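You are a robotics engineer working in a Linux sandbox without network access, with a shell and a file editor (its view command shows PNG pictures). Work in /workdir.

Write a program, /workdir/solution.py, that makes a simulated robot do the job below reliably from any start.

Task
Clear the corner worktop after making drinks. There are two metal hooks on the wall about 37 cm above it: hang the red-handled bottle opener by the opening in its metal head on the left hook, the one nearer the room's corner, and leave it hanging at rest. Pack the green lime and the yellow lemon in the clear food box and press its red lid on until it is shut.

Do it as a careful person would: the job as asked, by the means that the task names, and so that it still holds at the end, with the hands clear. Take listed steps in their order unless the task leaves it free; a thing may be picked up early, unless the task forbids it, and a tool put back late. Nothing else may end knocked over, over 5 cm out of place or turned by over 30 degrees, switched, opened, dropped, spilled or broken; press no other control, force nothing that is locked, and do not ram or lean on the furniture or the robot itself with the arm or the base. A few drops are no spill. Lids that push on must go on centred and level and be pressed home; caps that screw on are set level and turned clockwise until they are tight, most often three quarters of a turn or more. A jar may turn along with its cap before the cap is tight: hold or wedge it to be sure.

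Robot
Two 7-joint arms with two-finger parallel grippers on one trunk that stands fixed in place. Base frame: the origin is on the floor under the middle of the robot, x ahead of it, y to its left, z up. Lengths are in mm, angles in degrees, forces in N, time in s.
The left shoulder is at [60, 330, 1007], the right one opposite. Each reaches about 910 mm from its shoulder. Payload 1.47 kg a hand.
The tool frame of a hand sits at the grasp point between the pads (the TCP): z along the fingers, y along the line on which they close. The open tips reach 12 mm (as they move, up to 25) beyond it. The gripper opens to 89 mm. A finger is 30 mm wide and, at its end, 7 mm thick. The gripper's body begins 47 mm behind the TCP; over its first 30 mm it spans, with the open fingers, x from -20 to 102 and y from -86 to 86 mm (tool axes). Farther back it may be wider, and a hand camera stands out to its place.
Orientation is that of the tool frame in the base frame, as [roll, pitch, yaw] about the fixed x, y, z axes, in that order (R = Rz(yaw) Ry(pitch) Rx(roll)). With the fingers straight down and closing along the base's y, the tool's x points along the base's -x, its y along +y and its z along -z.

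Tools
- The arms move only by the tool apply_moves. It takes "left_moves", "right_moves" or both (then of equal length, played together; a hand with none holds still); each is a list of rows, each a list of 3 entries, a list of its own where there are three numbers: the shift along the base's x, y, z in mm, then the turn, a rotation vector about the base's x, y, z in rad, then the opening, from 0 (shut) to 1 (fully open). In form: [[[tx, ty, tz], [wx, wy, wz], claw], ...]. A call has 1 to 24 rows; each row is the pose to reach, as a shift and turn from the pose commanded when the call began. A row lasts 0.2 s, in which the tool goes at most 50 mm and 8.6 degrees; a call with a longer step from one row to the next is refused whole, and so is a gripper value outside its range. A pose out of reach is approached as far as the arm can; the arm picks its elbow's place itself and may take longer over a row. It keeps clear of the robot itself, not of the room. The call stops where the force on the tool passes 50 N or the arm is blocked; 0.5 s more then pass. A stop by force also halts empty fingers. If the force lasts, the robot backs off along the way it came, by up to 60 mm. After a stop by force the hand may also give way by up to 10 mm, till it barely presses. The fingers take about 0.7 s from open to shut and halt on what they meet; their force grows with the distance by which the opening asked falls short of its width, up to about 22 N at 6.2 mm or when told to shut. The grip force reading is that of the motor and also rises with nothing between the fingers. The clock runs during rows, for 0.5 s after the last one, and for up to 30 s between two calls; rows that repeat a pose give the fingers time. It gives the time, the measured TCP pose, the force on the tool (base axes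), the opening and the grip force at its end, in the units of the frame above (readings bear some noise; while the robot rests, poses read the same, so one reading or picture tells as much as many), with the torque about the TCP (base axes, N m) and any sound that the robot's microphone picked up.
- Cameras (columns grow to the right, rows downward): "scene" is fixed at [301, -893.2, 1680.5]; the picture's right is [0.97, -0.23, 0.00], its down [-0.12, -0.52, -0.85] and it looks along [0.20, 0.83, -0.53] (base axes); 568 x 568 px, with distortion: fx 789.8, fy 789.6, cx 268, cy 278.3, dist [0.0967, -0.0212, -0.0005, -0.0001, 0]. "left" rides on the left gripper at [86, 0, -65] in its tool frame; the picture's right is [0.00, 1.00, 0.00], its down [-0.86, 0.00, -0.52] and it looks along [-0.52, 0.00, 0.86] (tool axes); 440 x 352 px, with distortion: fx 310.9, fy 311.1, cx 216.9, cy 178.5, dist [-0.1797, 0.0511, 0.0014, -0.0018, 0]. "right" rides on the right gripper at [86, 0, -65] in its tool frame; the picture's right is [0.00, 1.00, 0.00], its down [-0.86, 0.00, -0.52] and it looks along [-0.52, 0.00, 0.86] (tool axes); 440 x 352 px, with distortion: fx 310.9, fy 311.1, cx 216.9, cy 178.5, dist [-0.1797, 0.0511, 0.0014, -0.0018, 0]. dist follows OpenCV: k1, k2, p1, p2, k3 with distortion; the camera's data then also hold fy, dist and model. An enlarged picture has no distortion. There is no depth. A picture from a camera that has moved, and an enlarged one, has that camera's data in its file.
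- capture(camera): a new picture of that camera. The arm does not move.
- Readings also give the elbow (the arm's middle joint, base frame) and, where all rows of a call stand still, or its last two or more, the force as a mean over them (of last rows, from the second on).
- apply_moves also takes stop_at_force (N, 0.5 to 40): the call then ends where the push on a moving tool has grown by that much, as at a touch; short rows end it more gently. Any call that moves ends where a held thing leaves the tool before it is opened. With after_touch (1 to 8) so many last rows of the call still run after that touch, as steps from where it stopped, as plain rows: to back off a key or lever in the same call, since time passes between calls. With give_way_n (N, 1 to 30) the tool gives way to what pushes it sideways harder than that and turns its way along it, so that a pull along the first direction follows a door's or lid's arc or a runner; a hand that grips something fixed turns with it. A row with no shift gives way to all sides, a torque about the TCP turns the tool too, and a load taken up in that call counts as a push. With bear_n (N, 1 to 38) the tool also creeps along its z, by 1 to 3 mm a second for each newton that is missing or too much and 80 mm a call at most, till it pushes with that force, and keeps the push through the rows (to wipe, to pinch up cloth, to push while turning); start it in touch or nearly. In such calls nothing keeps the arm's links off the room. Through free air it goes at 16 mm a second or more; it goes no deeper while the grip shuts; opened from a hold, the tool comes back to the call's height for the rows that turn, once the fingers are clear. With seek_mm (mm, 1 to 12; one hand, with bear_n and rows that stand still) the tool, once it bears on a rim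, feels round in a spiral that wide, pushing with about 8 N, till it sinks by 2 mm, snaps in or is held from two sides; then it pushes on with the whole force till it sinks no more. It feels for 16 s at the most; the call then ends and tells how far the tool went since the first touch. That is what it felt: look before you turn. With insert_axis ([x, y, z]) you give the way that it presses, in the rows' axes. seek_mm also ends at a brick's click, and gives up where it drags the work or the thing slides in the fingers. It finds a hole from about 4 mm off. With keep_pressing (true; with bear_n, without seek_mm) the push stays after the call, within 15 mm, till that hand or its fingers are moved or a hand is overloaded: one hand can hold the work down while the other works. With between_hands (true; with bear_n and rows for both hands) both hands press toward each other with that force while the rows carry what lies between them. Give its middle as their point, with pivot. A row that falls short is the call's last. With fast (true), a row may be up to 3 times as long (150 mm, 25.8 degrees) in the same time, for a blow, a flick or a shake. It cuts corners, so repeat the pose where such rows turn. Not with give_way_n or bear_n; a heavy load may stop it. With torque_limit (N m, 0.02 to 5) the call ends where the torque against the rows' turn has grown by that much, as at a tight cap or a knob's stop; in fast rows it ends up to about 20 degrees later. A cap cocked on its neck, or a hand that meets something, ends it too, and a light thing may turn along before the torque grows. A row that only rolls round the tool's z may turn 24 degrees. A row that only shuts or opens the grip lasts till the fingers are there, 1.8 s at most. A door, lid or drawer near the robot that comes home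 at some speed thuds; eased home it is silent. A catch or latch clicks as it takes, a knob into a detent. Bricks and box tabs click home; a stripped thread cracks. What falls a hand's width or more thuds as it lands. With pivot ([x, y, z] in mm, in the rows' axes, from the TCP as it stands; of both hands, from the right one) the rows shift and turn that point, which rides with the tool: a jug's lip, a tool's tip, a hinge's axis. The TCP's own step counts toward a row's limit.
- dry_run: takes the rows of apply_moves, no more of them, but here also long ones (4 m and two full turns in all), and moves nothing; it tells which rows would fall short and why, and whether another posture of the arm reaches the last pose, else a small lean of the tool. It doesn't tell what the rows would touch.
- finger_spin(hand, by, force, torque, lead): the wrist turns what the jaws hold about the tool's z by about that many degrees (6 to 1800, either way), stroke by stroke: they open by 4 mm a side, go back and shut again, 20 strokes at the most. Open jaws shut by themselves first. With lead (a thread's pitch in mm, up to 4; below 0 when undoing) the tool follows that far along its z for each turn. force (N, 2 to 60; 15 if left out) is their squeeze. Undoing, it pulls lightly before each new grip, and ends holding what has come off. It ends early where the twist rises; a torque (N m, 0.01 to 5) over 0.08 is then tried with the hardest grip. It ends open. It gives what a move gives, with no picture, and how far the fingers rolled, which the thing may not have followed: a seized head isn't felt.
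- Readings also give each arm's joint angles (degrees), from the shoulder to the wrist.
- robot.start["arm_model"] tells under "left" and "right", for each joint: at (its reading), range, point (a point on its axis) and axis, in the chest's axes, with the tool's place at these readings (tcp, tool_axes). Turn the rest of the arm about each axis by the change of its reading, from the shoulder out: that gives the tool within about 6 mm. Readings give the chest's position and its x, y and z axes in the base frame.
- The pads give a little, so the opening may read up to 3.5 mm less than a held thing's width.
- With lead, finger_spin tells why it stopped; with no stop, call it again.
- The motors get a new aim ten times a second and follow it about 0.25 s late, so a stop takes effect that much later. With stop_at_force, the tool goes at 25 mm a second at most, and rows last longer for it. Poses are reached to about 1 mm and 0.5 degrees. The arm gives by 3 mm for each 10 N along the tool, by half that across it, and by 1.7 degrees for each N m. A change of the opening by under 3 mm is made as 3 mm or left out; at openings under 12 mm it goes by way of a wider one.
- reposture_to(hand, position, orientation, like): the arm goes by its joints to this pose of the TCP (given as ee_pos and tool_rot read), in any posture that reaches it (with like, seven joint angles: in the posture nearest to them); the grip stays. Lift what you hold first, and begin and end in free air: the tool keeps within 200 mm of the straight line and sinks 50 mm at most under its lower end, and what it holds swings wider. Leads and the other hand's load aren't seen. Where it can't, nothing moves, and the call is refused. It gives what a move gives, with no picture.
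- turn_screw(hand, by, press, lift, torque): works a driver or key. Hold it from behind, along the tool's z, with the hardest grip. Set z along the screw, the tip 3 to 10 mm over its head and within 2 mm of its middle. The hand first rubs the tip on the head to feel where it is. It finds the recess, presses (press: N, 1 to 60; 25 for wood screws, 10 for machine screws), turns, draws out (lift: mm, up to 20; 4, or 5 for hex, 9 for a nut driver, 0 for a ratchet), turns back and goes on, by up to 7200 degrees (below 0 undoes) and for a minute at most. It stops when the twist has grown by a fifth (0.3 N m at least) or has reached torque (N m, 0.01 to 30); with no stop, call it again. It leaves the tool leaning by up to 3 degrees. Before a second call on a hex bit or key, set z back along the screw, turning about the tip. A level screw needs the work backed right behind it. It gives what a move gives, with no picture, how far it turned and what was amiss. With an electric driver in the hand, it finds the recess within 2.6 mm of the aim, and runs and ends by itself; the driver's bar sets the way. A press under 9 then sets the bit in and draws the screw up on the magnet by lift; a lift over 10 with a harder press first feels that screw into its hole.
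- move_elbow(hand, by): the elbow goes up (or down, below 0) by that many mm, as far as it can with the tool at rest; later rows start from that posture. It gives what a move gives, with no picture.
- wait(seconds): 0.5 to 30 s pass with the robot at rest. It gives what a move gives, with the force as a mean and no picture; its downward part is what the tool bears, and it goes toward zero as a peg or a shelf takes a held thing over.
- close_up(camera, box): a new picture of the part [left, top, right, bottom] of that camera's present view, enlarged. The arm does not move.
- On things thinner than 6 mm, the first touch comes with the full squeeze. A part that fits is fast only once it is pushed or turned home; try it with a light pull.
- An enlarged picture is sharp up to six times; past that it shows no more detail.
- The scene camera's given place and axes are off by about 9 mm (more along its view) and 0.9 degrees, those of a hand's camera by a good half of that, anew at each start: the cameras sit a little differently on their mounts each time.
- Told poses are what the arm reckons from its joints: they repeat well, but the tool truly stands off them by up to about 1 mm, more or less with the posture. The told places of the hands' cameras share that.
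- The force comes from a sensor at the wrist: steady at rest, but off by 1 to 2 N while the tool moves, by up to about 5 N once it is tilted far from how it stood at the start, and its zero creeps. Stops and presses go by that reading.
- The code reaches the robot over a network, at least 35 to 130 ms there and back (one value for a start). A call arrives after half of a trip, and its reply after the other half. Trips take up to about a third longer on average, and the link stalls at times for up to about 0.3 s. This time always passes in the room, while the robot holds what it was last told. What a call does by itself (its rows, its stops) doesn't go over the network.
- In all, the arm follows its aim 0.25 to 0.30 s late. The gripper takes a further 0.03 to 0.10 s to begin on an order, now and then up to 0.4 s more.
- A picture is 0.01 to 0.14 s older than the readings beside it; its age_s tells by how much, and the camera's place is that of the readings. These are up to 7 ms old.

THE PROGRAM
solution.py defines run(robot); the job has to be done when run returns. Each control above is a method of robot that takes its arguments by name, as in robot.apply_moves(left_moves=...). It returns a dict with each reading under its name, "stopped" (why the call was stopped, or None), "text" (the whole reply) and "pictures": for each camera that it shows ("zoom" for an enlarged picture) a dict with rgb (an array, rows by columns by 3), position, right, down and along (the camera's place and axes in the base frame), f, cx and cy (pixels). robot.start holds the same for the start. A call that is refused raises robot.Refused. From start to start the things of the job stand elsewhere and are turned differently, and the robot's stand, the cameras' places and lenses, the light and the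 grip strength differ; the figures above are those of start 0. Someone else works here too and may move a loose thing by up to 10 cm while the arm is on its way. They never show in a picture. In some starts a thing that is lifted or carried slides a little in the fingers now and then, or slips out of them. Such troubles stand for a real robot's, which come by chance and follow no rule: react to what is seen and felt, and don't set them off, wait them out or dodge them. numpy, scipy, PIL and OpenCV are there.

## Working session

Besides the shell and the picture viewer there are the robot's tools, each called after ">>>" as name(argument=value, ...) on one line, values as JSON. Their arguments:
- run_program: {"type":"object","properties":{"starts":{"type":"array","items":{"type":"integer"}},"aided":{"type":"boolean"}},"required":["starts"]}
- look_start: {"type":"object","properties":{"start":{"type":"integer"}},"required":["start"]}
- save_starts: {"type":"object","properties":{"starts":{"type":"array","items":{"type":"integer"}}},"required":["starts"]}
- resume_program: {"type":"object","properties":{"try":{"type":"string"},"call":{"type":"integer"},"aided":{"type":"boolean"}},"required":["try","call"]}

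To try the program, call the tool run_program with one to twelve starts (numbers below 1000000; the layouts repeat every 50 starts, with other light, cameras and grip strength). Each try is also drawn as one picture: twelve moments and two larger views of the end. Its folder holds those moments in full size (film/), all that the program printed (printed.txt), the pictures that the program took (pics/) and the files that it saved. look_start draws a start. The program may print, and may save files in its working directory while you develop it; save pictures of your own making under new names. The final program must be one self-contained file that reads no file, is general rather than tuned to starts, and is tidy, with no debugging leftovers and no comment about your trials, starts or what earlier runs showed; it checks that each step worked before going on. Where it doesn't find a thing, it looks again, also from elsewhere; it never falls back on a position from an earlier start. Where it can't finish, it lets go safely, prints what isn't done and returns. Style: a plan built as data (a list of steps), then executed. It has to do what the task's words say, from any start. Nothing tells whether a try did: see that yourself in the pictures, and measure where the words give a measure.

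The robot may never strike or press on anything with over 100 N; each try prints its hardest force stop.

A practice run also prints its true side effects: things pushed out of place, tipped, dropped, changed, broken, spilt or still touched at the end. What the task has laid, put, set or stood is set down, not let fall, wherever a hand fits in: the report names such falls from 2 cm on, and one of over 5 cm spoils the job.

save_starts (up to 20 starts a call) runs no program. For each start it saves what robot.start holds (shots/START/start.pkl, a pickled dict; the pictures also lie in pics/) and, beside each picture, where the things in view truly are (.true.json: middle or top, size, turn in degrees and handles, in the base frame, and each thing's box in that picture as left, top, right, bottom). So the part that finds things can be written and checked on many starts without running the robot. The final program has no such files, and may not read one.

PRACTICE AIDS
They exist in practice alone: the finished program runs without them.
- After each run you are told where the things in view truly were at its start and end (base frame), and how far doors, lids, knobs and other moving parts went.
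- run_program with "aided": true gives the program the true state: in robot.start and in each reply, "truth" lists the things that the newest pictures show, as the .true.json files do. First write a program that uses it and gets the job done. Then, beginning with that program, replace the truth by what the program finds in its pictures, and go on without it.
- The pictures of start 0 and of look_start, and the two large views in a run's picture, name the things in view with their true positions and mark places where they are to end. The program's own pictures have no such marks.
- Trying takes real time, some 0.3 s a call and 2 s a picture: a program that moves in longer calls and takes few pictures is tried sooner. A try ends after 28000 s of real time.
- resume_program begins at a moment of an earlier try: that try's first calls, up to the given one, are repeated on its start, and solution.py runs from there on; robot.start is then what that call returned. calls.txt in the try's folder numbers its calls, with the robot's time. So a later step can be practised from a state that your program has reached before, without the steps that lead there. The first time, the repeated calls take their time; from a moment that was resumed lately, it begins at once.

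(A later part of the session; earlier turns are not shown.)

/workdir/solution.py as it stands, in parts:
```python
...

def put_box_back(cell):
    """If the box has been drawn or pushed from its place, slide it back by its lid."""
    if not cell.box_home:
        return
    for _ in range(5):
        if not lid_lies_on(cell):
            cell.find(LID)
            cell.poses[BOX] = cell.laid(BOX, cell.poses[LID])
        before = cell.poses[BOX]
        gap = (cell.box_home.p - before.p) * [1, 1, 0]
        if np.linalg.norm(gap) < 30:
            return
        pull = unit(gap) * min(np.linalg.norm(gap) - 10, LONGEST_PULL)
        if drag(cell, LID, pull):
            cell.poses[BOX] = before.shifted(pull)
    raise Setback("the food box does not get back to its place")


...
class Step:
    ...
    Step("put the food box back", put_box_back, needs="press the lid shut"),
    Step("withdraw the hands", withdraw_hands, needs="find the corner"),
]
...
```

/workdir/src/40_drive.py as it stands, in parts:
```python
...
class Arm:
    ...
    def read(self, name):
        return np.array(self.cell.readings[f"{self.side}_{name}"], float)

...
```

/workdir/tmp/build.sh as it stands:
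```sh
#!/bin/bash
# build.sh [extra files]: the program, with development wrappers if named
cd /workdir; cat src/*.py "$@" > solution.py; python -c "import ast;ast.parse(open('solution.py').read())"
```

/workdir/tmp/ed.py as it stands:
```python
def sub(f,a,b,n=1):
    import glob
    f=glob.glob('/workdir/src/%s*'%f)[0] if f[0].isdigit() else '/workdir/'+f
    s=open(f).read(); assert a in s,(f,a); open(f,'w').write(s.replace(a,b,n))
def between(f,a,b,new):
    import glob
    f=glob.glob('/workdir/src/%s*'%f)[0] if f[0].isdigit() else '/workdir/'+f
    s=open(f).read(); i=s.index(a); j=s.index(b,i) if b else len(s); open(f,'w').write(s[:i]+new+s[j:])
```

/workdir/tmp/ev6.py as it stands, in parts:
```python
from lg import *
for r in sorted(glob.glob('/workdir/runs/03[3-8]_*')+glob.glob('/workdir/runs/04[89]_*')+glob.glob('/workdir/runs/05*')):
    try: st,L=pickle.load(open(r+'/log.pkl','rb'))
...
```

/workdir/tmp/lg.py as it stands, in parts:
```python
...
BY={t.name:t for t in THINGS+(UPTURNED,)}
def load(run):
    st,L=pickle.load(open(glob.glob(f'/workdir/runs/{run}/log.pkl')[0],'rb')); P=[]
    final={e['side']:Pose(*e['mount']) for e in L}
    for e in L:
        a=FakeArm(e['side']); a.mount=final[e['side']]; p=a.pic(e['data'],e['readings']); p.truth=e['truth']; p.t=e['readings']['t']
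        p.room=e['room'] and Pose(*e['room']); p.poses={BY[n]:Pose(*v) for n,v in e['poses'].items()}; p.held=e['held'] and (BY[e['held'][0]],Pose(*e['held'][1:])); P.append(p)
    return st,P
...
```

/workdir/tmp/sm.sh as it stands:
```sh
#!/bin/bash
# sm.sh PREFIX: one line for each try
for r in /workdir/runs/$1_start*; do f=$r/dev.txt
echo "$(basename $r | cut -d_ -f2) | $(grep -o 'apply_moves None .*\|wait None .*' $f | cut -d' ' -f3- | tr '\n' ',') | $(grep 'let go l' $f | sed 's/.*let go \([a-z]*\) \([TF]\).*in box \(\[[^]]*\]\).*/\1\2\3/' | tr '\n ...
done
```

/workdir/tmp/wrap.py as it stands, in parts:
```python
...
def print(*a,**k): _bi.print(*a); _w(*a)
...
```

>>> run_program(starts=[142,144,145,146,100,101,105,107,114,118,129,189], aided=true)

```text
start 142: the program ran to its end; ended at 362 s after 200 calls; force stops 0; side effects: none; picture: runs/052_start142/film.png
truly, at the start (base frame, mm): bottle opener middle [750.0, 215.0, 812.0], turned -106.0 degrees; left corner hook top [853.0, 208.0, 1172.0], turned -90.0 degrees; lime middle [476.0, 242.0, 823.0], turned 84.0 degrees; food box middle [565.0, 115.0, 830.0], turned 175.0 degrees; lemon middle [710.0, -147.0, 828.0], turned -2.0 degrees
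truly, at the end (base frame, mm): bottle opener middle [851.0, 210.0, 1109.0], turned 32.0 degrees; left corner hook top [853.0, 208.0, 1172.0], turned -90.0 degrees; lime middle [598.0, 110.0, 827.0], turned 92.0 degrees; food box middle [565.0, 116.0, 830.0], turned 174.0 degrees; lemon middle [542.0, 120.0, 832.0], turned -135.0 degrees
truly, parts that move: left pan cupboard door turns from 0 (shut) to 88 (open) degrees: 0 at the start, 0 to 0 on the way, 0 at the end
Setback: the bottle opener slipped out of the hand.
END real 465s

start 144: the program ran to its end; ended at 332 s after 189 calls; force stops 0; side effects: none; picture: runs/052_start144/film.png
truly, at the start (base frame, mm): bottle opener middle [631.0, 219.0, 812.0], turned 57.0 degrees; left corner hook top [803.0, 158.0, 1172.0], turned -90.0 degrees; lime middle [391.0, 331.0, 823.0], turned -4.0 degrees; food box middle [439.0, 76.0, 830.0], turned 119.0 degrees; lemon middle [656.0, -185.0, 828.0], turned -93.0 degrees; light switch middle [405.0, 440.0, 1236.0], turned to 6.0 degrees (shut -6.0, open 6.0)
truly, at the end (base frame, mm): bottle opener middle [793.0, 158.0, 1110.0], turned 166.0 degrees; left corner hook top [803.0, 158.0, 1172.0], turned -90.0 degrees; food box middle [436.0, 79.0, 830.0], turned 119.0 degrees; lemon middle [423.0, 101.0, 833.0], turned -15.0 degrees; light switch middle [405.0, 440.0, 1236.0], turned to 6.0 degrees (shut -6.0, open 6.0)
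truly, parts that move: light switch turns from -6 (shut) to 6 (open) degrees: 6 at the start, 6 to 6 on the way, 6 at the end; left pan cupboard door turns from 0 (shut) to 88 (open) degrees: 0 at the start, 0 to 0 on the way, 0 at the end
Setback: the lid slipped out of the hand.
END real 445s

start 145: the program ran to its end; ended at 362 s after 209 calls; force stops 0; side effects: none; picture: runs/052_start145/film.png
truly, at the start (base frame, mm): bottle opener middle [746.0, 347.0, 812.0], turned -87.0 degrees; left corner hook top [803.0, 158.0, 1172.0], turned -90.0 degrees; lime middle [583.0, 180.0, 823.0], turned 90.0 degrees; food box middle [492.0, 63.0, 830.0], turned -158.0 degrees; lemon middle [712.0, -95.0, 828.0], turned -85.0 degrees; light switch middle [405.0, 440.0, 1236.0], turned to 6.0 degrees (shut -6.0, open 6.0); lid middle [459.0, -130.0, 813.0], turned 0.0 degrees
truly, at the end (base frame, mm): bottle opener middle [797.0, 158.0, 1109.0], turned 144.0 degrees; left corner hook top [803.0, 158.0, 1172.0], turned -90.0 degrees; food box middle [492.0, 64.0, 830.0], turned -158.0 degrees; light switch middle [405.0, 440.0, 1236.0], turned to 6.0 degrees (shut -6.0, open 6.0)
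truly, parts that move: light switch turns from -6 (shut) to 6 (open) degrees: 6 at the start, 6 to 6 on the way, 6 at the end
Setback: the lid slipped out of the hand.
END real 478s

start 146: the program ran to its end; ended at 323 s after 188 calls; force stops 0; side effects: none; picture: runs/052_start146/film.png
truly, at the start (base frame, mm): bottle opener middle [766.0, 224.0, 812.0], turned -97.0 degrees; left corner hook top [853.0, 158.0, 1172.0], turned -90.0 degrees; lime middle [496.0, 200.0, 823.0], turned 90.0 degrees; food box middle [563.0, 52.0, 830.0], turned 67.0 degrees; lemon middle [709.0, -31.0, 828.0], turned 93.0 degrees; lid middle [509.0, -130.0, 813.0], turned 0.0 degrees
truly, at the end (base frame, mm): bottle opener middle [847.0, 157.0, 1109.0], turned 179.0 degrees; left corner hook top [853.0, 158.0, 1172.0], turned -90.0 degrees; food box middle [562.0, 52.0, 830.0], turned 67.0 degrees; light switch middle [455.0, 440.0, 1236.0], turned to 6.0 degrees (shut -6.0, open 6.0)
truly, parts that move: left pan cupboard door turns from 0 (shut) to 88 (open) degrees: 0 at the start, 0 to 0 on the way, 0 at the end; light switch turns from -6 (shut) to 6 (open) degrees: 6 at the start, 6 to 6 on the way, 6 at the end
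END real 429s

start 100: the program ran to its end; ended at 458 s after 271 calls; force stops 0; side effects: none; picture: runs/052_start100/film.png
truly, at the start (base frame, mm): bottle opener middle [489.0, 364.0, 812.0], turned -20.0 degrees; lime middle [480.0, 230.0, 823.0], turned 0.0 degrees; food box middle [533.0, 42.0, 830.0], turned 36.0 degrees; lemon middle [798.0, -46.0, 828.0], turned -97.0 degrees; light switch middle [455.0, 440.0, 1236.0], turned to 6.0 degrees (shut -6.0, open 6.0)
truly, at the end (base frame, mm): bottle opener middle [848.0, 157.0, 1109.0], turned -165.0 degrees; lime middle [506.0, 32.0, 827.0], turned -64.0 degrees; food box middle [536.0, 49.0, 830.0], turned 31.0 degrees; light switch middle [455.0, 440.0, 1236.0], turned to 6.0 degrees (shut -6.0, open 6.0)
truly, parts that move: light switch turns from -6 (shut) to 6 (open) degrees: 6 at the start, 6 to 6 on the way, 6 at the end; left pan cupboard door turns from 0 (shut) to 88 (open) degrees: 0 at the start, 0 to 0 on the way, 0 at the end; right pan cupboard door turns from 0 (shut) to 100 (open) degrees: 0 at the start, 0 to 0 on the way, 0 at the end
Setback: the bottle opener slipped out of the hand.
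Setback: the bottle opener slipped out of the hand.
Setback: the lid slipped out of the hand.
END real 589s

start 101: the program ran to its end; ended at 366 s after 196 calls; force stops 0; side effects: none; picture: runs/052_start101/film.png
truly, at the start (base frame, mm): bottle opener middle [685.0, 155.0, 812.0], turned 93.0 degrees; left corner hook top [853.0, 158.0, 1172.0], turned -90.0 degrees; lime middle [555.0, 146.0, 823.0], turned -179.0 degrees; food box middle [450.0, 50.0, 830.0], turned -6.0 degrees; lemon middle [647.0, -40.0, 828.0], turned -96.0 degrees; light switch middle [455.0, 440.0, 1236.0], turned to 6.0 degrees (shut -6.0, open 6.0)
truly, at the end (base frame, mm): bottle opener middle [851.0, 158.0, 1108.0], turned 178.0 degrees; left corner hook top [853.0, 158.0, 1172.0], turned -90.0 degrees; food box middle [452.0, 53.0, 830.0], turned -6.0 degrees; lemon middle [427.0, 58.0, 833.0], turned -58.0 degrees; light switch middle [455.0, 440.0, 1236.0], turned to 6.0 degrees (shut -6.0, open 6.0)
truly, parts that move: light switch turns from -6 (shut) to 6 (open) degrees: 6 at the start, 6 to 6 on the way, 6 at the end
Setback: the lid slipped out of the hand.
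END real 488s

start 105: the program ran to its end; ended at 634 s after 338 calls; force stops 0; side effects: none; picture: runs/052_start105/film.png
truly, at the start (base frame, mm): bottle opener middle [858.0, 261.0, 812.0], turned -89.0 degrees; left corner hook top [903.0, 108.0, 1172.0], turned -90.0 degrees; lime middle [496.0, 211.0, 823.0], turned -2.0 degrees; food box middle [715.0, 3.0, 830.0], turned 78.0 degrees; lemon middle [844.0, -234.0, 828.0], turned -180.0 degrees; light switch middle [505.0, 390.0, 1236.0], turned to 6.0 degrees (shut -6.0, open 6.0)
truly, at the end (base frame, mm): bottle opener middle [900.0, 107.0, 1109.0], turned -159.0 degrees; left corner hook top [903.0, 108.0, 1172.0], turned -90.0 degrees; food box middle [699.0, 5.0, 830.0], turned 87.0 degrees; lemon middle [701.0, 35.0, 832.0], turned 132.0 degrees; light switch middle [505.0, 390.0, 1236.0], turned to 6.0 degrees (shut -6.0, open 6.0)
truly, parts that move: light switch turns from -6 (shut) to 6 (open) degrees: 6 at the start, 6 to 6 on the way, 6 at the end; left pan cupboard door turns from 0 (shut) to 88 (open) degrees: 0 at the start, 0 to 0 on the way, 0 at the end; right pan cupboard door turns from 0 (shut) to 100 (open) degrees: 0 at the start, 0 to 0 on the way, 0 at the end
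END real 792s

start 107: the program ran to its end; ended at 413 s after 217 calls; force stops 0; side effects: none; picture: runs/052_start107/film.png
truly, at the start (base frame, mm): bottle opener middle [848.0, 226.0, 812.0], turned -63.0 degrees; left corner hook top [903.0, 158.0, 1172.0], turned -90.0 degrees; lime middle [657.0, 216.0, 823.0], turned 96.0 degrees; food box middle [485.0, 17.0, 830.0], turned 4.0 degrees; lemon middle [765.0, -81.0, 828.0], turned 178.0 degrees
truly, at the end (base frame, mm): bottle opener middle [893.0, 157.0, 1110.0], turned -176.0 degrees; left corner hook top [903.0, 158.0, 1172.0], turned -90.0 degrees; lime middle [521.0, 16.0, 827.0], turned -79.0 degrees; food box middle [488.0, 17.0, 830.0], turned 4.0 degrees; lemon middle [460.0, 14.0, 832.0], turned 135.0 degrees; light switch middle [505.0, 440.0, 1236.0], turned to 6.0 degrees (shut -6.0, open 6.0)
truly, parts that move: right sliding door slides from 0 (shut) to 560 (open) mm: 0 at the start, 0 to 0 on the way, 0 at the end; left pan cupboard door turns from 0 (shut) to 88 (open) degrees: 0 at the start, 0 to 0 on the way, 0 at the end; light switch turns from -6 (shut) to 6 (open) degrees: 6 at the start, 6 to 6 on the way, 6 at the end
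Setback: the left arm finds no free way.
END real 535s

start 114: the program ran to its end; ended at 328 s after 187 calls; force stops 0; side effects: none; picture: runs/052_start114/film.png
truly, at the start (base frame, mm): bottle opener middle [732.0, -4.0, 812.0], turned 112.0 degrees; left corner hook top [803.0, 158.0, 1172.0], turned -90.0 degrees; lime middle [387.0, 262.0, 823.0], turned 6.0 degrees; food box middle [447.0, 65.0, 830.0], turned 135.0 degrees; lemon middle [593.0, -32.0, 828.0], turned -90.0 degrees; light switch middle [405.0, 440.0, 1236.0], turned to 6.0 degrees (shut -6.0, open 6.0); lid middle [459.0, -130.0, 813.0], turned 0.0 degrees
truly, at the end (base frame, mm): bottle opener middle [801.0, 158.0, 1108.0], turned 150.0 degrees; left corner hook top [803.0, 158.0, 1172.0], turned -90.0 degrees; food box middle [447.0, 64.0, 830.0], turned 135.0 degrees; lemon middle [463.0, 46.0, 832.0], turned 84.0 degrees
truly, parts that move: light switch turns from -6 (shut) to 6 (open) degrees: 6 at the start, 6 to 6 on the way, 6 at the end; left pan cupboard door turns from 0 (shut) to 88 (open) degrees: 0 at the start, 0 to 0 on the way, 0 at the end
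END real 435s

start 118: the program ran to its end; ended at 302 s after 170 calls; force stops 0; side effects: none; picture: runs/052_start118/film.png
truly, at the start (base frame, mm): bottle opener middle [518.0, 436.0, 812.0], turned -162.0 degrees; left corner hook top [803.0, 208.0, 1172.0], turned -90.0 degrees; lime middle [370.0, 373.0, 823.0], turned 5.0 degrees; food box middle [386.0, 63.0, 830.0], turned 173.0 degrees; lemon middle [671.0, 39.0, 828.0], turned -2.0 degrees
truly, at the end (base frame, mm): bottle opener middle [800.0, 208.0, 1108.0], turned 151.0 degrees; left corner hook top [803.0, 208.0, 1172.0], turned -90.0 degrees; lime middle [416.0, 58.0, 827.0], turned -93.0 degrees; food box middle [384.0, 58.0, 830.0], turned 174.0 degrees; lemon middle [358.0, 60.0, 832.0], turned 46.0 degrees; light switch middle [405.0, 490.0, 1236.0], turned to 6.0 degrees (shut -6.0, open 6.0)
truly, parts that move: left pan cupboard door turns from 0 (shut) to 88 (open) degrees: 0 at the start, 0 to 0 on the way, 0 at the end; light switch turns from -6 (shut) to 6 (open) degrees: 6 at the start, 6 to 6 on the way, 6 at the end
END real 402s

start 129: the program ran to its end; ended at 344 s after 179 calls; force stops 0; side effects: none; picture: runs/052_start129/film.png
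truly, at the start (base frame, mm): bottle opener middle [780.0, 119.0, 812.0], turned 88.0 degrees; lime middle [378.0, 348.0, 823.0], turned 177.0 degrees; food box middle [433.0, 126.0, 830.0], turned 150.0 degrees; lemon middle [634.0, -95.0, 828.0], turned -4.0 degrees; light switch middle [405.0, 490.0, 1236.0], turned to 6.0 degrees (shut -6.0, open 6.0)
truly, at the end (base frame, mm): bottle opener middle [798.0, 209.0, 1109.0], turned 124.0 degrees; food box middle [430.0, 124.0, 830.0], turned 152.0 degrees; lemon middle [407.0, 136.0, 834.0], turned 23.0 degrees; light switch middle [405.0, 490.0, 1236.0], turned to 6.0 degrees (shut -6.0, open 6.0)
truly, parts that move: light switch turns from -6 (shut) to 6 (open) degrees: 6 at the start, 6 to 6 on the way, 6 at the end; left pan cupboard door turns from 0 (shut) to 88 (open) degrees: 0 at the start, 0 to 0 on the way, 0 at the end
END real 459s

start 189: the program ran to its end; ended at 378 s after 201 calls; force stops 0; side effects: none; picture: runs/052_start189/film.png
truly, at the start (base frame, mm): bottle opener middle [818.0, -122.0, 812.0], turned 115.0 degrees; left corner hook top [857.0, -491.0, 1172.0], turned -135.0 degrees; lime middle [873.0, -234.0, 823.0], turned 138.0 degrees; food box middle [602.0, -143.0, 830.0], turned -23.0 degrees; lemon middle [642.0, -397.0, 828.0], turned -132.0 degrees; light switch middle [774.0, -10.0, 1236.0], turned to 6.0 degrees (shut -6.0, open 6.0)
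truly, at the end (base frame, mm): bottle opener middle [855.0, -490.0, 1108.0], turned 135.0 degrees; left corner hook top [857.0, -491.0, 1172.0], turned -135.0 degrees; lime middle [637.0, -152.0, 827.0], turned 61.0 degrees; food box middle [603.0, -143.0, 830.0], turned -24.0 degrees; lemon middle [580.0, -135.0, 833.0], turned 30.0 degrees; right sliding door middle [432.0, 473.0, 969.0], slid to 0.0 (shut 0.0, open 560.0)
truly, parts that move: light switch turns from -6 (shut) to 6 (open) degrees: 6 at the start, 6 to 6 on the way, 6 at the end; right sliding door slides from 0 (shut) to 560 (open) mm: 0 at the start, 0 to 0 on the way, 0 at the end; left pan cupboard door turns from 0 (shut) to 88 (open) degrees: 0 at the start, 0 to 0 on the way, 0 at the end
Setback: the lid slipped out of the hand.
END real 527s
```

```bash
cd /workdir/tmp; ./sm.sh 052; W=140 ./d 052_start107 "STEP hang" | head -30; W=130 ./d 052_start105 "STEP hang" | grep -v "seen [01]\|in hand" | head -70
```

```text
start100 | snap, | limeT[-33. -3. 0.9] lemonT[27. -0. 12.3] lidT[0.3 -2.4 31.1]  | drag 0 set 0 near 0 ref 0 shun 0 cf 1 ns 0 bug 0
start101 | snap, | limeT[-32.3 -2.6 0. ] lemonT[24.7 -0.3 12.4] lidT[-0.6 -2.7 31. ]  | drag 0 set 0 near 0 ref 0 shun 0 cf 0 ns 0 bug 0
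start105 | snap,pop,snap, | limeT[-32.9 -3.3 0. ] lemonT[24.9 -0.2 12.5] lidT[0. -1.8 31.3]  | drag 4 set 1 near 1 ref 0 shun 0 cf 2 ns 0 bug 0
start107 | snap, | limeT[32.7 -3.6 0.3] lemonT[-23.8 -1.9 12.3] lidT[0.4 -1.7 30.7]  | drag 1 set 1 near 0 ref 0 shun 0 cf 0 ns 0 bug 0
start114 | snap, | limeT[30.9 -3.2 0.5] lemonT[-25.6 1.6 12.9] lidT[-0.3 2. 30.4]  | drag 0 set 0 near 0 ref 0 shun 0 cf 0 ns 0 bug 0
start118 | snap, | limeT[-33.7 -3.2 0.8] lemonT[23.6 -0.4 12.3] lidT[0.2 2.9 30.6]  | drag 0 set 0 near 2 ref 0 shun 0 cf 0 ns 0 bug 0
start129 | snap, | limeT[-33.5 -3.3 0.9] lemonT[25.5 -0.2 12.2] lidT[-0.1 2.1 29.7]  | drag 2 set 0 near 0 ref 0 shun 0 cf 0 ns 0 bug 0
start142 | snap, | limeT[32.9 -4.3 -0. ] lemonT[-27. -0. 12.5] lidT[0.5 -2.2 30. ]  | drag 0 set 0 near 0 ref 0 shun 0 cf 0 ns 0 bug 0
start144 | snap, | limeT[-31.2 -2.7 0. ] lemonT[27.2 0.1 11.1] lidT[0.5 2.7 31.5]  | drag 0 set 0 near 2 ref 0 shun 0 cf 0 ns 0 bug 0
start145 | snap, | limeT[-33.2 -2.8 -0. ] lemonT[23.6 2.1 11.8] lidT[0.2 2.7 31.1]  | drag 0 set 0 near 0 ref 0 shun 1 cf 0 ns 0 bug 0
start146 | snap, | limeT[-31.2 -3.3 0.1] lemonT[25. 0.2 12.7] lidT[-0.3 -2. 30.6]  | drag 0 set 0 near 0 ref 0 shun 0 cf 0 ns 0 bug 0
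start189 | snap, | limeT[32.1 -3.5 -0.4] lemonT[-26.8 -1.2 11.7] lidT[-0.1 -2.3 30.4]  | drag 0 set 1 near 0 ref 0 shun 0 cf 0 ns 0 bug 0
  72.5 STEP hang the bottle opener (real 84s, call 43)
  72.5 grasp bottle opener None 0.1s
  72.5 grasp bottle opener None 0.1s
  72.5 DRAG bottle opener [-79.6 -42.1 0. ]
  79.6 #7 bottle opener seen 0.81/0.87 [847.7 228.1 809.1] moved 5 err [-0.3 2.1 -2.9] -1°
  89.6 feel left 5.7 [-2.4 -1.3 5. ] [869.7 175.1 828. ] [-0.4 -0.8 2.3]
  95.0 bear 5 [814.8 146.7 827.7] [8.5 3.5 19.6]
 115.1 #10 inspect bottle opener 0.88 (array([811.7, 187.8, 809.1]), 'tilt 3', 'err [1.7 1.8 -1.9] 1°')
 115.1 grasp bottle opener ('left', [0.22, -0.41, -0.88], 'k40', 'o76') 0.5s
 124.3 #11 bottle opener seen 0.94/1.00 [811.7 187.9 809.1] moved 0 err [1.7 1.9 -1.9] 1°
 128.7 #12 bottle opener seen 0.93/1.00 [811.6 188.3 808.5] moved 1 err [1.6 2.3 -2.5] 1°
 146.6 travel left True shunned 0 9s [34. 17. -16. 86. -57. 32. 72.]
 146.6 #13 in hand 0.67 [15.7 1.4 33.2] [-169.9 -4.9 -57. ] w 22.3 err [1.3 0.6 -1.7] 0°
Setback: the left arm finds no free way.
 146.6 SET DOWN bottle opener
 160.7 feel left 14.9 [-0.1 0.4 14.9] [474. 180.6 831. ] [-0.3 -1. 0.8]
 162.1 let go bottle opener True w 22.3->37.9 [496.6 202.6 812.1] in box [-0.2 -1. 0.7]
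 165.6 grasp bottle opener ('left', [0.15, 0.15, -0.98], 'k0', 'o44') 2.5s
 170.5 #14 bottle opener seen 0.91/1.00 [497.5 203.7 809.2] moved 1 err [-0.5 0.7 -1.8] 0°
 174.9 #15 bottle opener seen 0.92/0.93 [496.5 203.3 809. ] moved 1 err [-1.5 0.3 -2. ] 0°
 188.3 #16 in hand 0.66 [13.3 0.3 23.7] [172.5 0.9 33.2] w 21.6 err [1.2 0.8 -2.7] -1°
 204.0 feel left 6.1 [-0.1 0.2 6.1] [872.2 158.6 1087.6] [-1.4 -0.3 2.4]
 205.7 let go bottle opener True w 21.6->45.1 [892. 159.8 1106.1] in box [-1.5 -0.4 1.4]
 216.8 STEP pack the lime (real 283s, call 115)
 216.8 grasp lime ('left', [0.0, 0.0, -1.0], 'k0', 'o68') 0.9s
 224.5 #19 lime seen 0.90/1.00 [657.1 219.2 823.1] moved 2 err [0.1 3.2 0.1] -3°
 228.9 #20 lime seen 0.88/1.00 [656.7 220.9 822.8] moved 2 err [-0.3 4.9 -0.2] -2°
 246.0 #21 in hand 0.60 [-1.6 -1.1 16.1] [179.8 5.8 -5.1] w 44.9 err [2.1 -1.1 0.3] -10°
 246.0 #21 food box seen 0.82/0.44 [486.7 17.6 829.8] moved 1 err [1.7 0.6 -0.2] 0°
 248.0 #22 in hand 0.61 [-2. -1.1 16.7] [179.6 6.8 -8.1] w 44.9 err [2.6 -1.3 -1.3] -10°
  79.0 STEP hang the bottle opener (real 86s, call 46)
  79.0 grasp bottle opener None 0.1s
  79.0 grasp bottle opener None 0.1s
  79.0 DRAG bottle opener [-75.6 -48.8 0. ]
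 103.0 feel left 6.5 [-2.3 0.6 6. ] [859.8 210.5 828.5] [-0.1 0.1 0.1]
 108.4 bear 5 [793.6 166.6 828.4] [5.2 4. 11.2]
 129.3 #10 inspect bottle opener 0.88 (array([816.8, 206.5, 809.1]), 'tilt 3', 'err [1.8 -1.5 -1.9] 1°')
 129.3 grasp bottle opener None 0.4s
 129.3 grasp bottle opener ('left', [0.49, 0.21, -0.84], 'k-40', 'o76') 1.5s
 150.3 SET DOWN bottle opener
 164.7 feel left 11.9 [0.3 0.4 11.9] [493.9 75.7 829.6] [0.6 -0.5 1. ]
 166.1 let go bottle opener True w 20.5->35.9 [496. 72. 809.2] in box [0.4 -0.6 0.5]
 169.7 grasp bottle opener ('left', [0.15, -0.15, -0.98], 'k0', 'o44') 3.2s
 188.1 cannot follow left [-45. -14. 71. 129. 24. 47. -34.]
 192.2 cannot follow left [-52. -21. 76. 128. 33. 50. -40.]
 238.6 feel left 6.2 [-0. 0.4 6.1] [868.9 102.3 1090.4] [-0.5 -0.2 0.2]
 240.3 let go bottle opener True w 21.9->46.4 [892.1 105.7 1105.2] in box [-0.5 0.1 -0.9]
 247.2 STEP pack the lime (real 321s, call 140)
 247.2 DRAG food box [-87.4 21.4 0. ]
 267.9 feel left 7.0 [-0.9 0.2 6.9] [725.1 1.2 830.8] [0.5 0.4 0.9]
 273.3 bear 5 [642.6 20.7 830.7] [3.3 -1. 7.9]
 286.1 grasp lime ('left', [0.0, 0.0, -1.0], 'k0', 'o68') 2.4s
 328.3 let go lime True w 45.6->52.1 [626.8 -10.2 828.7] in box [-32.9 -3.3 0. ] [0.5 0.2 0.3]
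 344.6 STEP pack the lemon (real 444s, call 189)
 344.6 grasp lemon ('right', [0.5, -0.03, -0.87], 'k0', 'o78') 1.0s
 395.2 let go lemon True w 54.3->60.5 [634.4 47. 841.7] in box [24.9 -0.2 12.5] [0.1 0.4 0.5]
 401.3 STEP put the lid on (real 514s, call 219)
 401.3 grasp lid ('left', [0.06, 0.0, -1.0], 'k0', 'o40') 1.1s
 441.1 feel left 5.1 [0.2 -0. 5.1] [545.5 -140.2 841.5] [0.4 0.1 0.9]
 453.2 travel left True shunned 0 9s [52. 27. -30. 83. 14. 73. 100.]
 466.3 feel left 6.5 [-0.8 0.2 6.5] [673.3 25. 891.5] [0.7 -0.2 0.6]
 468.3 let go lid True w 11.9->24.0 [629.8 21.7 861.2] in box [0. -1.8 31.3] [0.4 -0.2 0.5]
 473.7 STEP press the lid shut (real 601s, call 260)
 486.9 feel left 7.6 [0. 0.2 7.6] [629.2 22. 890.8] [0.3 0.3 0.9]
 496.0 ! apply_moves None snap
 496.0 bear 38 [633.1 20.3 887.4] [-10.4 5. 37.7]
 500.3 ! apply_moves None pop
 508.4 feel left 6.3 [0.6 -0.5 6.2] [629.8 21.3 889.4] [0.2 0.3 1.3]
 511.4 ! apply_moves None snap
 511.4 bear 38 [632.8 19.9 887.6] [-10.9 4.5 37.2]
 521.5 STEP put the food box back (real 664s, call 281)
 532.4 DRAG lid [81.6 -19.9 0. ]
 555.6 feel left 6.3 [-0.9 2.2 5.9] [626.1 22.2 892.4] [0.1 0.2 0.4]
 561.0 bear 5 [707.3 2.7 892.4] [-1. 0.5 1.1]
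 586.0 #43 inspect lid 0.97 (array([684.1, 9.8, 859.2]), 'tilt 1', 'err [0.1 0.8 0.2] -1°')
 586.0 DRAG lid [21.9 -5.3 0. ]
 604.1 feel left 7.5 [-1.6 2.6 6.8] [685. 8.1 892.3] [0.4 -0.2 0.1]
 609.5 bear 5 [706.4 1.7 892.5] [-2.5 0.9 4.3]
 622.0 STEP withdraw the hands (real 782s, call 331)
END real 792s
```

```bash
cd /workdir/runs; grep -B2 -A1 " pop" */dev.txt | cut -c1-130 | head -40; echo; grep -l "pop" */printed.txt | head; echo; grep -h "moved [2-9][0-9]\|moved 1[0-9][0-9]\|NOT SEEN" 04[89]*/dev.txt 052*/dev.txt | cut -c1-130 | head -20
```

```text
030_start5/dev.txt- 768.3 ! apply_moves None snap
030_start5/dev.txt- 768.3 bear 38 [546.2 5.2 887.4] [-10.2 7.1 37.3]
030_start5/dev.txt: 770.8 ! apply_moves None pop
030_start5/dev.txt-Setback: the left hand does not reach that far.
--
030_start5/dev.txt- 798.3 ! apply_moves None snap
030_start5/dev.txt- 798.3 bear 38 [545.1 4.2 887.5] [-10.8 5.5 39.4]
030_start5/dev.txt: 800.7 ! apply_moves None pop
030_start5/dev.txt-Setback: the left hand does not reach that far.
--
030_start5/dev.txt- 826.1 ! apply_moves None snap
030_start5/dev.txt- 826.1 bear 26 [543.7 6.1 887.7] [-7.7 4.3 26.4]
030_start5/dev.txt: 828.6 ! apply_moves None pop
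030_start5/dev.txt-Setback: the left hand does not reach that far.
--
037_start23/dev.txt- 655.4 ! apply_moves None snap
037_start23/dev.txt- 655.4 bear 30 [629. 120.2 887.5] [-7.8 2.1 29.5]
037_start23/dev.txt: 659.4 ! apply_moves None pop
037_start23/dev.txt- 666.0 feel left 6.4 [0.2 -0.1 6.4] [626.7 120.8 889.6] [0.5 0. 0.7]
--
052_start105/dev.txt- 496.0 ! apply_moves None snap
052_start105/dev.txt- 496.0 bear 38 [633.1 20.3 887.4] [-10.4 5. 37.7]
052_start105/dev.txt: 500.3 ! apply_moves None pop
052_start105/dev.txt- 508.4 feel left 6.3 [0.6 -0.5 6.2] [629.8 21.3 889.4] [0.2 0.3 1.3]
```

```bash
cd /workdir/tmp; export OMP_NUM_THREADS=1; cat > ev7.py <<'EOF'
from lg import *
import re
for r in sorted(glob.glob('/workdir/runs/03[0-8]_*')+glob.glob('/workdir/runs/04[89]_*')+glob.glob('/workdir/runs/05[2-9]*')+glob.glob('/workdir/runs/06*')):
    try: st,L=pickle.load(open(r+'/log.pkl','rb')); txt=open(r+'/dev.txt').read()
    except Exception: continue
    k=[i for i,e in enumerate(L) if e['held'] and e['held'][0]=='lemon']
    if not k or k[-1]+1>=len(L): continue
    R=L[k[-1]]['held'][2]; zs=[e['truth']['lemon']['centre'][2]-830 for e in L[k[-1]+1:] if 'lemon' in e['truth']]
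    ev=re.findall(r'None (snap|pop)\n(?: *[\d.]+ bear (\d+))?',txt)
    if zs and ev: print('%d>%d'%(zs[0],zs[-1]),'p%.0f'%abs(np.degrees(np.arcsin(R[2,0]))),''.join(a[0]+b for a,b in ev),r.split('/')[-1].replace('start',''))
EOF
python ev7.py | sort | awk '{printf "%s | ", $0; if (NR%4==0) print ""}'; echo; W=130 ./d 030_start5 "STEP press" | head -30
```

```text
2>2 p1 s20 034_39 | 2>2 p2 s30 038_47 | 2>2 p3 s20 038_43 | 2>2 p5 s38 030_1 | 
2>2 p6 s20 038_49 | 2>2 p6 s30 052_142 | 2>2 p6 s38 052_118 | 2>2 p7 s30 048_15 | 
2>2 p7 s30 049_138 | 3>2 p2 s30 048_19 | 3>2 p8 s20 038_30 | 3>3 p0 s30 052_145 | 
3>3 p1 s20 037_3 | 3>3 p10 s30 049_131 | 3>3 p13 s30 049_140 | 3>3 p22 s20 048_11 | 
3>3 p4 s30 038_25 | 3>3 p5 s20 048_4 | 3>3 p5 s30 034_36 | 3>3 p6 s20 034_14 | 
3>3 p6 s20 052_144 | 3>3 p6 s30 038_35 | 3>3 p6 s30 052_101 | 3>3 p6 s30 052_146 | 
3>3 p6 s38 048_6 | 3>3 p7 s20 052_100 | 3>3 p7 s30 049_134 | 3>3 p7 s30 049_137 | 
3>3 p8 s20 048_20 | 3>3 p8 s30 049_132 | 4>2 p30 s38ps38 052_105 | 4>3 p15 s30 033_7 | 
4>3 p29 s30 033_5 | 4>3 p3 s20 037_16 | 4>3 p6 s30 052_114 | 4>4 p14 s20 052_107 | 
4>4 p15 s30ps38 037_23 | 4>4 p16 s20 048_12 | 4>4 p2 s20 033_13 | 4>4 p2 s20 034_16 | 
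4>4 p2 s30 037_29 | 4>4 p2 s30 037_36 | 4>4 p2 s30 052_129 | 4>4 p23 s20 049_127 | 
4>4 p26 s20 049_133 | 4>4 p3 s30 038_24 | 4>4 p5 s30 048_2 | 4>4 p5 s30 048_8 | 
4>4 p6 s30 049_141 | 4>4 p7 s20 052_189 | 4>4 p7 s30 049_128 | 4>4 p9 s30 048_21 | 
5>2 p15 s38 030_7 | 5>3 p15 s30 048_17 | 5>3 p30 s20 034_5 | 5>4 p3 s20 038_48 | 
6>2 p29 s20 049_126 | 6>3 p30 s38ps38ps26ps26 030_5 | 6>5 p25 s20 049_122 | 6>6 p29 s30 048_9 | 

 746.7 STEP press the lid shut (real 819s, call 484)
 752.1 #54 lid seen 0.98/0.82 [544.4 6.2 862. ] moved 1 err [0.4 0.2 -0. ] -0°
 760.4 feel left 7.2 [0.5 0.5 7.1] [543.5 6.8 890.3] [0. 0.9 1.1]
 763.0 bear 15 [544.6 6. 889. ] [-1.5 1.4 13.4]
 765.6 bear 26 [545.4 5.6 888.6] [-7.4 4.6 26.7]
 768.3 ! apply_moves None snap
 768.3 bear 38 [546.2 5.2 887.4] [-10.2 7.1 37.3]
 770.8 ! apply_moves None pop
Setback: the left hand does not reach that far.
 782.2 #56 lid seen 0.99/0.81 [542.5 6.2 861. ] moved 1 err [-0.5 0.2 0. ] -1°
 790.4 feel left 6.6 [-0.6 0.2 6.5] [540.9 6.5 889.7] [0.8 0.5 0.8]
 793.0 bear 15 [542. 5.5 888.8] [-4. 2.6 14.4]
 795.7 bear 26 [543.2 5. 888.4] [-7.5 4.7 26.2]
 798.3 ! apply_moves None snap
 798.3 bear 38 [545.1 4.2 887.5] [-10.8 5.5 39.4]
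 800.7 ! apply_moves None pop
Setback: the left hand does not reach that far.
 812.6 #58 lid seen 0.99/0.86 [542.8 6.7 860.7] moved 1 err [-0.2 0.7 -0.3] -0°
 820.9 feel left 6.1 [0.1 0. 6.1] [542. 7. 889.3] [0.8 0.2 1.1]
 823.5 bear 15 [543.1 6.4 888.8] [-3.9 2. 14.4]
 826.1 ! apply_moves None snap
 826.1 bear 26 [543.7 6.1 887.7] [-7.7 4.3 26.4]
 828.6 ! apply_moves None pop
Setback: the left hand does not reach that far.
 840.0 #60 lid seen 0.99/0.85 [542.7 7. 860.7] moved 1 err [-0.3 1. -0.3] -0°
 848.4 feel left 6.2 [0.4 -0.3 6.2] [542.6 6.7 889.4] [0.5 -0.1 1.1]
 851.0 bear 15 [543.5 6.3 889. ] [-4.1 2.5 15.9]
 853.7 ! apply_moves None snap
 853.7 bear 26 [544.8 5.4 887.4] [-6.8 3.9 25.6]
Setback: the left hand does not reach that far.
```

```bash
cd /workdir/tmp; export OMP_NUM_THREADS=1; cat > ev8.py <<'EOF'
from lg import *
n=0
for r in sorted(sum((glob.glob('/workdir/runs/'+p) for p in sys.argv[1:]),[])):
    try: st,L=pickle.load(open(r+'/log.pkl','rb')); txt=open(r+'/dev.txt').read()
    except Exception: continue
    n+=1; last={t['name']:(0,np.array(t['centre'])) for t in st.get('truth') or [] if 'centre' in t}; held=set()
    for e in L:
        if e['held']: held.add(e['held'][0])
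        for k,t in e['truth'].items():
            if 'centre' not in t or k not in BY: continue
            c=np.array(t['centre']); tt=e['readings']['t']
            if k in last and k not in held and np.linalg.norm(c-last[k][1])>15 and 'DRAG '+k not in txt and k+' slipped' not in txt: print(r.split('/')[-1],k,'t %.0f..%.0f'%(last[k][0],tt),c-last[k][1])
            last[k]=(tt,c)
print(n)
EOF
python ev8.py '02*' '03*' '04[89]*' '052*'
```

```text
027_start0 food box t 72..101 [ 3. 17.  0.]
030_start1 bottle opener t 136..141 [-25. -65.   0.]
030_start13 lid t 1305..1327 [-1. 15.  0.]
030_start5 bottle opener t 136..185 [-350. -232.    0.]
033_start13 lid t 300..323 [-1. 17.  0.]
033_start13 lid t 353..377 [-5. 19.  0.]
033_start5 bottle opener t 139..190 [-349. -231.    0.]
034_start39 bottle opener t 88..93 [-66.  38.   0.]
037_start16 lime t 200..222 [14. 12.  1.]
037_start36 bottle opener t 69..73 [-54. -70.   0.]
038_start24 bottle opener t 78..83 [-46. -20.  -1.]
038_start25 bottle opener t 77..81 [17. 88.  0.]
038_start25 bottle opener t 96..127 [-129. -167.    0.]
038_start49 bottle opener t 61..66 [ 60. -39.  -1.]
052_start189 bottle opener t 66..100 [-325. -165.    0.]
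68
```

```bash
cd /workdir/tmp; export OMP_NUM_THREADS=1; cat > e29.py <<'EOF'
from ed import *
sub('80','''def put_box_back(cell):''','''def is_shut(cell):
    return cell.shut


def put_box_back(cell):''')
sub('80','''    Step("withdraw the hands",''','''    Step("leave the lid shut", withdraw_hands, is_shut, "press the lid shut", is_shut),
    Step("withdraw the hands",''')
EOF
python e29.py; ./build.sh; cd ..; awk 'length>120{print FILENAME":"FNR": "$0}' src/*.py; python - <<'EOF'
import ast,re
s=open('/workdir/solution.py').read(); t=ast.parse(s)
names=set()
for n in ast.walk(t):
    if isinstance(n,(ast.FunctionDef,ast.ClassDef)): names.add(n.name)
    if isinstance(n,ast.Name) and isinstance(n.ctx,ast.Store): names.add(n.id)
    if isinstance(n,ast.Attribute) and isinstance(n.ctx,ast.Store): names.add(n.attr)
    if isinstance(n,ast.alias): names.add(n.asname or n.name)
print([n for n in names if len(re.findall(r'\b%s\b'%n,s))<2])
EOF
python -m pyflakes solution.py 2>&1 | head; wc solution.py
```

```text
src/20_room.py:28: ROBOT_STAND = [((-250, -480, 0), (215, 480, 745)), ((-260, -130, 0), (40, 130, 2000)), ((-160, -130, 1520), (0, 130, 2000))]
src/50_vision.py:92:         trust = (fall[:, 1:-1] >= fall[:, :-2]) & (fall[:, 1:-1] > fall[:, 2:]) & self.shows(probes[:, 6:-6], 1, hidden_too)
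src/60_find.py:177:     return best_fit(pictures, thing, [pose for guess in map(Pose, p, R) for pose in either_way(thing, guess)], LOOSE, 10)
src/65_cell.py:18:         camera = Pose(target - distance * direction, axes(direction, np.cross(direction, Z + 0.01 * X)) @ about(2, roll))
src/65_cell.py:80:         loose = [thing.distance(pose.inner(points)) - radii for thing, pose in self.poses.items() if thing not in ignore]
src/70_handle.py:62:     return list(leaning_holds(thing, (0, 0, 0), 8, (0, 15, 30), (0, 12, 30, 45), (0, 30, 60) if thing is LIME else (0,)))
src/70_handle.py:261:     return min((part * about(2, swing) @ best for part in (1, 0.7, 0.45) for swing in np.arange(16) * np.pi / 8), key=cost)
src/70_handle.py:270:         R = about(2, np.arctan2(pull[1], pull[0]) + swing) @ about(1, lean) @ about(2, quarters * np.pi / 2) @ FINGERS_DOWN
src/80_steps.py:174:         ways.append((cost - ahead / 100 + brink(cell, [lookout @ in_hand]) / 3, [lookout, tool.shifted((LIFT - 10) * Z), tool]))
['stage', 'run', '__repr__', '__matmul__']
python3.13: No module named pyflakes
 2119 12466 98749 solution.py
```

```bash
cd /workdir; cat src/20_room* src/30_plan*
```

```text
# ---------------------------------------------------------------- the kitchen

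# The room's frame has its origin on the worktop in the corner, x into the back wall, y into the side wall.
WORKTOP_HEIGHT = 800.0
WORKTOP_DEPTH = 538.0
UPSTAND_HEIGHT = 40.0
BACK_WALL = -5.0
FAR = 3000.0
FURNITURE = [
    ((-WORKTOP_DEPTH, -FAR, -FAR), (FAR, FAR, 0)),          # worktop
    ((BACK_WALL, -FAR, -FAR), (FAR, FAR, FAR)),             # back wall
    ((-560, -3, -FAR), (FAR, FAR, FAR)),                    # side wall
    ((-16, -FAR, 0), (FAR, FAR, UPSTAND_HEIGHT)),           # upstands
    ((-WORKTOP_DEPTH, -16, 0), (FAR, FAR, UPSTAND_HEIGHT)),
    ((-645, -22, -FAR), (-545, FAR, FAR)),                  # door frame
    ((-FAR, 70, -FAR), (-600, FAR, FAR)),                   # sliding door
    ((-500, -20, 385), (-365, FAR, 490)),                   # light switch
    ((-14, -625, 70), (FAR, -440, 165)),                    # sockets
    ((-375, -FAR, 748), (FAR, FAR, FAR)),                   # wall cupboards
    ((-440, -FAR, 0), (FAR, -770, 70)),                     # hob
    ((-41, -700, 368), (FAR, -100, 420)),                   # the strip of wall with the hooks
]
CLUTTER_HEIGHT = 70.0
CLUTTER = ((-WORKTOP_DEPTH - 30, -FAR, 0), (FAR, FAR, CLUTTER_HEIGHT))  # where loose things may stand unseen
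HOOD_SIDE = -672.0
HOOD_FACE = (np.array([-60.0, 0, 250]), unit([-0.86, 0, -0.51]))
ROBOT_STAND = [((-250, -480, 0), (215, 480, 745)), ((-260, -130, 0), (40, 130, 2000)), ((-160, -130, 1520), (0, 130, 2000))]


def furniture_distance(points):
    """Distance from points in the room's frame to the nearest fixed thing."""
    hood = np.maximum.reduce([points[..., 1] - HOOD_SIDE, (points - HOOD_FACE[0]) @ HOOD_FACE[1],
                              HOOD_FACE[0][2] - points[..., 2], -375 - points[..., 0]])
    return np.minimum.reduce([hood] + [box_distance(points, *box) for box in FURNITURE])


# ---------------------------------------------------------------- motion planning

LINK_MARGIN = 8.0
BENT_BACK = -0.35       # with its wrist bent back beyond this, the arm does not always take the posture asked for
GOOD_POSTURE = 0.5      # the cost of a posture so good that no better one is looked for


class Space:
    """The free space of one arm, with a given opening and load, while the other arm rests.

    Ways are planned with full care; less of it uses up the margins that the plan has left.
    """

    def __init__(self, arm, opening, load, care=1.0):
        self.kin, self.shunned, self.room, self.care = arm.kin, arm.shunned, arm.cell.room, care
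        self.other_arm = arm.other.balls(arm.other.rest)
        self.tall = [(thing, pose) for thing, pose in arm.cell.poses.items()
                     if pose.outer(thing.parts[0].cloud)[:, 2].max() > WORKTOP_HEIGHT + CLUTTER_HEIGHT + 5]
        self.tool = np.vstack([hand_balls(opening), load])
        self.loaded = len(load) > 0
        links = arm.kin.ball_link
        self.margin = np.concatenate([np.where(links > 0, LINK_MARGIN * (2 * care - 1), -50), np.zeros(len(self.tool))])
        rank = np.concatenate([links, np.full(len(self.tool), 7)])
        bulky = np.concatenate([arm.kin.balls, self.tool])[:, 3] > 8
        self.pairs = np.nonzero((rank[:, None] - rank[None] >= 3) & bulky[:, None])
        self.moving = (rank >= 2) & bulky

    def obstacle_distance(self, points):
        local = self.room.inner(points)
        return np.minimum.reduce([furniture_distance(local), box_distance(local, *CLUTTER)]
                                 + [thing.distance(pose.inner(points)) for thing, pose in self.tall])

    def tool_clearance(self, poses):
        points = np.array([pose.outer(self.tool[:, :3]) for pose in poses])
        return (self.obstacle_distance(points) - self.tool[:, 3]).min()

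    def clearances(self, q):
        """For postures (n, 7): the room left round the links, and round the tool."""
        centres, radii = self.kin.body(q, self.tool)
        d = self.obstacle_distance(centres) - radii - self.margin
        c, r = centres[:, self.moving], radii[self.moving]
        stand = np.minimum.reduce([box_distance(c, *box) for box in ROBOT_STAND]) - r
        o = self.other_arm[:, :3]
        square = (c ** 2).sum(axis=2)[..., None] + (o ** 2).sum(axis=1) - 2 * c @ o.T
        other = (np.sqrt(np.maximum(square, 0)) - self.other_arm[:, 3]).min(axis=2) - r - 20
        i, j = self.pairs
        own = np.linalg.norm(centres[:, i] - centres[:, j], axis=2) - radii[i] - radii[j]
        n = len(self.kin.balls)
        body = np.minimum.reduce([d[:, :n].min(axis=1), stand.min(axis=1), other.min(axis=1), own.min(axis=1) - 8])
        if self.loaded:
            d[:, -1] = np.minimum(d[:, -1], self.room.inner(centres[:, -1])[:, 0] + WORKTOP_DEPTH - 30)
        for posture in self.shunned:
            body = np.minimum(body, 300 * (np.linalg.norm(q - posture, axis=1) - 0.2))
        return body, d[:, n:].min(axis=1)

    def clearance(self, q):
        return np.minimum(*self.clearances(q))

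    def follow(self, q, poses, near):
        """Carry postures straight through the poses: where they end, and what each way costs."""
        room, agility = self.clearances(q)[0], self.kin.agility(q)
        for a, b in zip(poses, poses[1:]):
            for pose in a.steps(b, 30, 0.15):
                q, reached = self.kin.track(q, pose)
                usable = reached & (self.kin.slack(q) > np.radians(5) * self.care)
                room = np.minimum(room, np.where(usable, self.clearances(q)[0], -FAR))
                agility = np.minimum(agility, self.kin.agility(q))
                if room.max() < 0:
                    return q, np.full(len(q), np.inf)
        usable = (room > 0) & (agility > 0.035 * self.care)
        return q, np.where(usable, self.posture_cost(q, room, agility, near), np.inf)

    def straight_cost(self, q, poses):
        """What it costs to go from a posture through the poses in straight lines."""
        start = self.kin.pose(q)
        ends = min(self.tool_clearance([start]), self.tool_clearance(poses[:1]))
        if self.tool_clearance(start.steps(poses[0], 20, 0.1)) < min(ends - 3, 10):
            return np.inf
        return self.follow(q[None], [start] + poses, q)[1][0]

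    def best_posture(self, poses, near):
        """The best posture at the first pose from which the others follow in straight lines: (cost, posture)."""
        q = self.kin.postures(poses[-1])
        if not len(q) or self.tool_clearance(poses[:1]) < 3:
            return np.inf, None
        room = self.clearances(q)[0]
        cost = np.where(room > 0, self.posture_cost(q, room, self.kin.agility(q), near), np.inf)
        q, cost = self.follow(q[np.argsort(cost)[:16]], poses[::-1], near)
        return cost.min(), q[cost.argmin()]

    def best_way(self, ways, near, limit=np.inf):
        """Of ways given as (cost, poses), the one that suits the arm best: (cost, poses, first posture)."""
        best = (limit, None, None)
        for cost, poses in sorted(ways, key=lambda way: way[0]):
            if cost + GOOD_POSTURE >= best[0]:
                break
            more, q = self.best_posture(poses, near)
            if cost + more < best[0]:
                best = (cost + more, poses, q)
        return best

    def posture_cost(self, q, room, agility, near):
        return (3 * np.maximum(1 - room / 45, 0) ** 2 + 3 * np.maximum(1 - agility / 0.2, 0) ** 2
                + np.maximum(1 - self.kin.slack(q) / 0.45, 0) ** 2
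                + 0.08 * np.abs(q - near) @ [1, 1, 1, 1, 1, 1, 0.5] + 0.5 * self.kin.swivel(q) ** 2
                + 2 * np.maximum(BENT_BACK - q[:, 5], 0)
                + np.maximum(np.abs(q[:, [0, 2, 4, 5]]) - [1.6, 1.4, 1.5, 2.1], 0).sum(axis=1))

    def route(self, start, goal, rng):
        """A list of postures from start to goal with free straight joint moves between them, or None."""
        ends = np.array([start, goal])
        end_room = self.clearance(ends)
        for margin, tries in ((30, 150), (15, 400), (5, 800)):
            def free(a, b):
                q = np.linspace(a, b, int(np.abs(b - a).max() / 0.035) + 2)
                away = np.linalg.norm(q[:, None] - ends, axis=2)
                need = np.minimum(margin, (end_room - 1.5 + 25 * away).min(axis=1))
                return all((self.clearance(q[part]) >= need[part]).all() for part in (np.s_[::-5], np.s_[:]))

            path = [start, goal] if free(start, goal) else self.grow_trees(start, goal, free, tries, rng)
            if path:
                return self.straighten(path, free, rng)
        return None

    def grow_trees(self, start, goal, free, tries, rng):
        trees = [[[start]], [[goal]]]

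        def reach(tree, target, limit):
            branch = min(tree, key=lambda nodes: np.linalg.norm(nodes[-1] - target))
            gap = target - branch[-1]
            node = branch[-1] + gap * min(1, limit / max(np.linalg.norm(gap), 1e-9))
            if free(branch[-1], node):
                tree.append(branch + [node])
                return tree[-1]

        for k in range(tries):
            sample = start + rng.random() * (goal - start) + rng.normal(size=7) * rng.uniform(0.1, 0.9)
            grown = reach(trees[k % 2], np.clip(sample, self.kin.low + 0.1, self.kin.high - 0.1), 0.6)
            joined = grown and reach(trees[1 - k % 2], grown[-1], np.inf)
            if joined:
                path = grown + joined[-2::-1]
                return path[::-1] if k % 2 else path
            if grown:
                reach(trees[1 - k % 2], grown[-1], 0.6)
        return None

    @staticmethod
    def straighten(path, free, rng):
        for _ in range(30 if len(path) > 2 else 0):
            i, j = np.sort(rng.choice(len(path) - 1, 2, replace=False))
            a, b = (path[k] + rng.random() * (path[k + 1] - path[k]) for k in (i, j))
            if free(a, b):
                path = path[:i + 1] + [a, b] + path[j + 1:]
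        lean = [path[0]]
        while len(path) > 1:
            j = next(j for j in range(len(path) - 1, 0, -1) if j == 1 or free(path[0], path[j]))
            path = path[j:]
            lean.append(path[0])
        return lean
```

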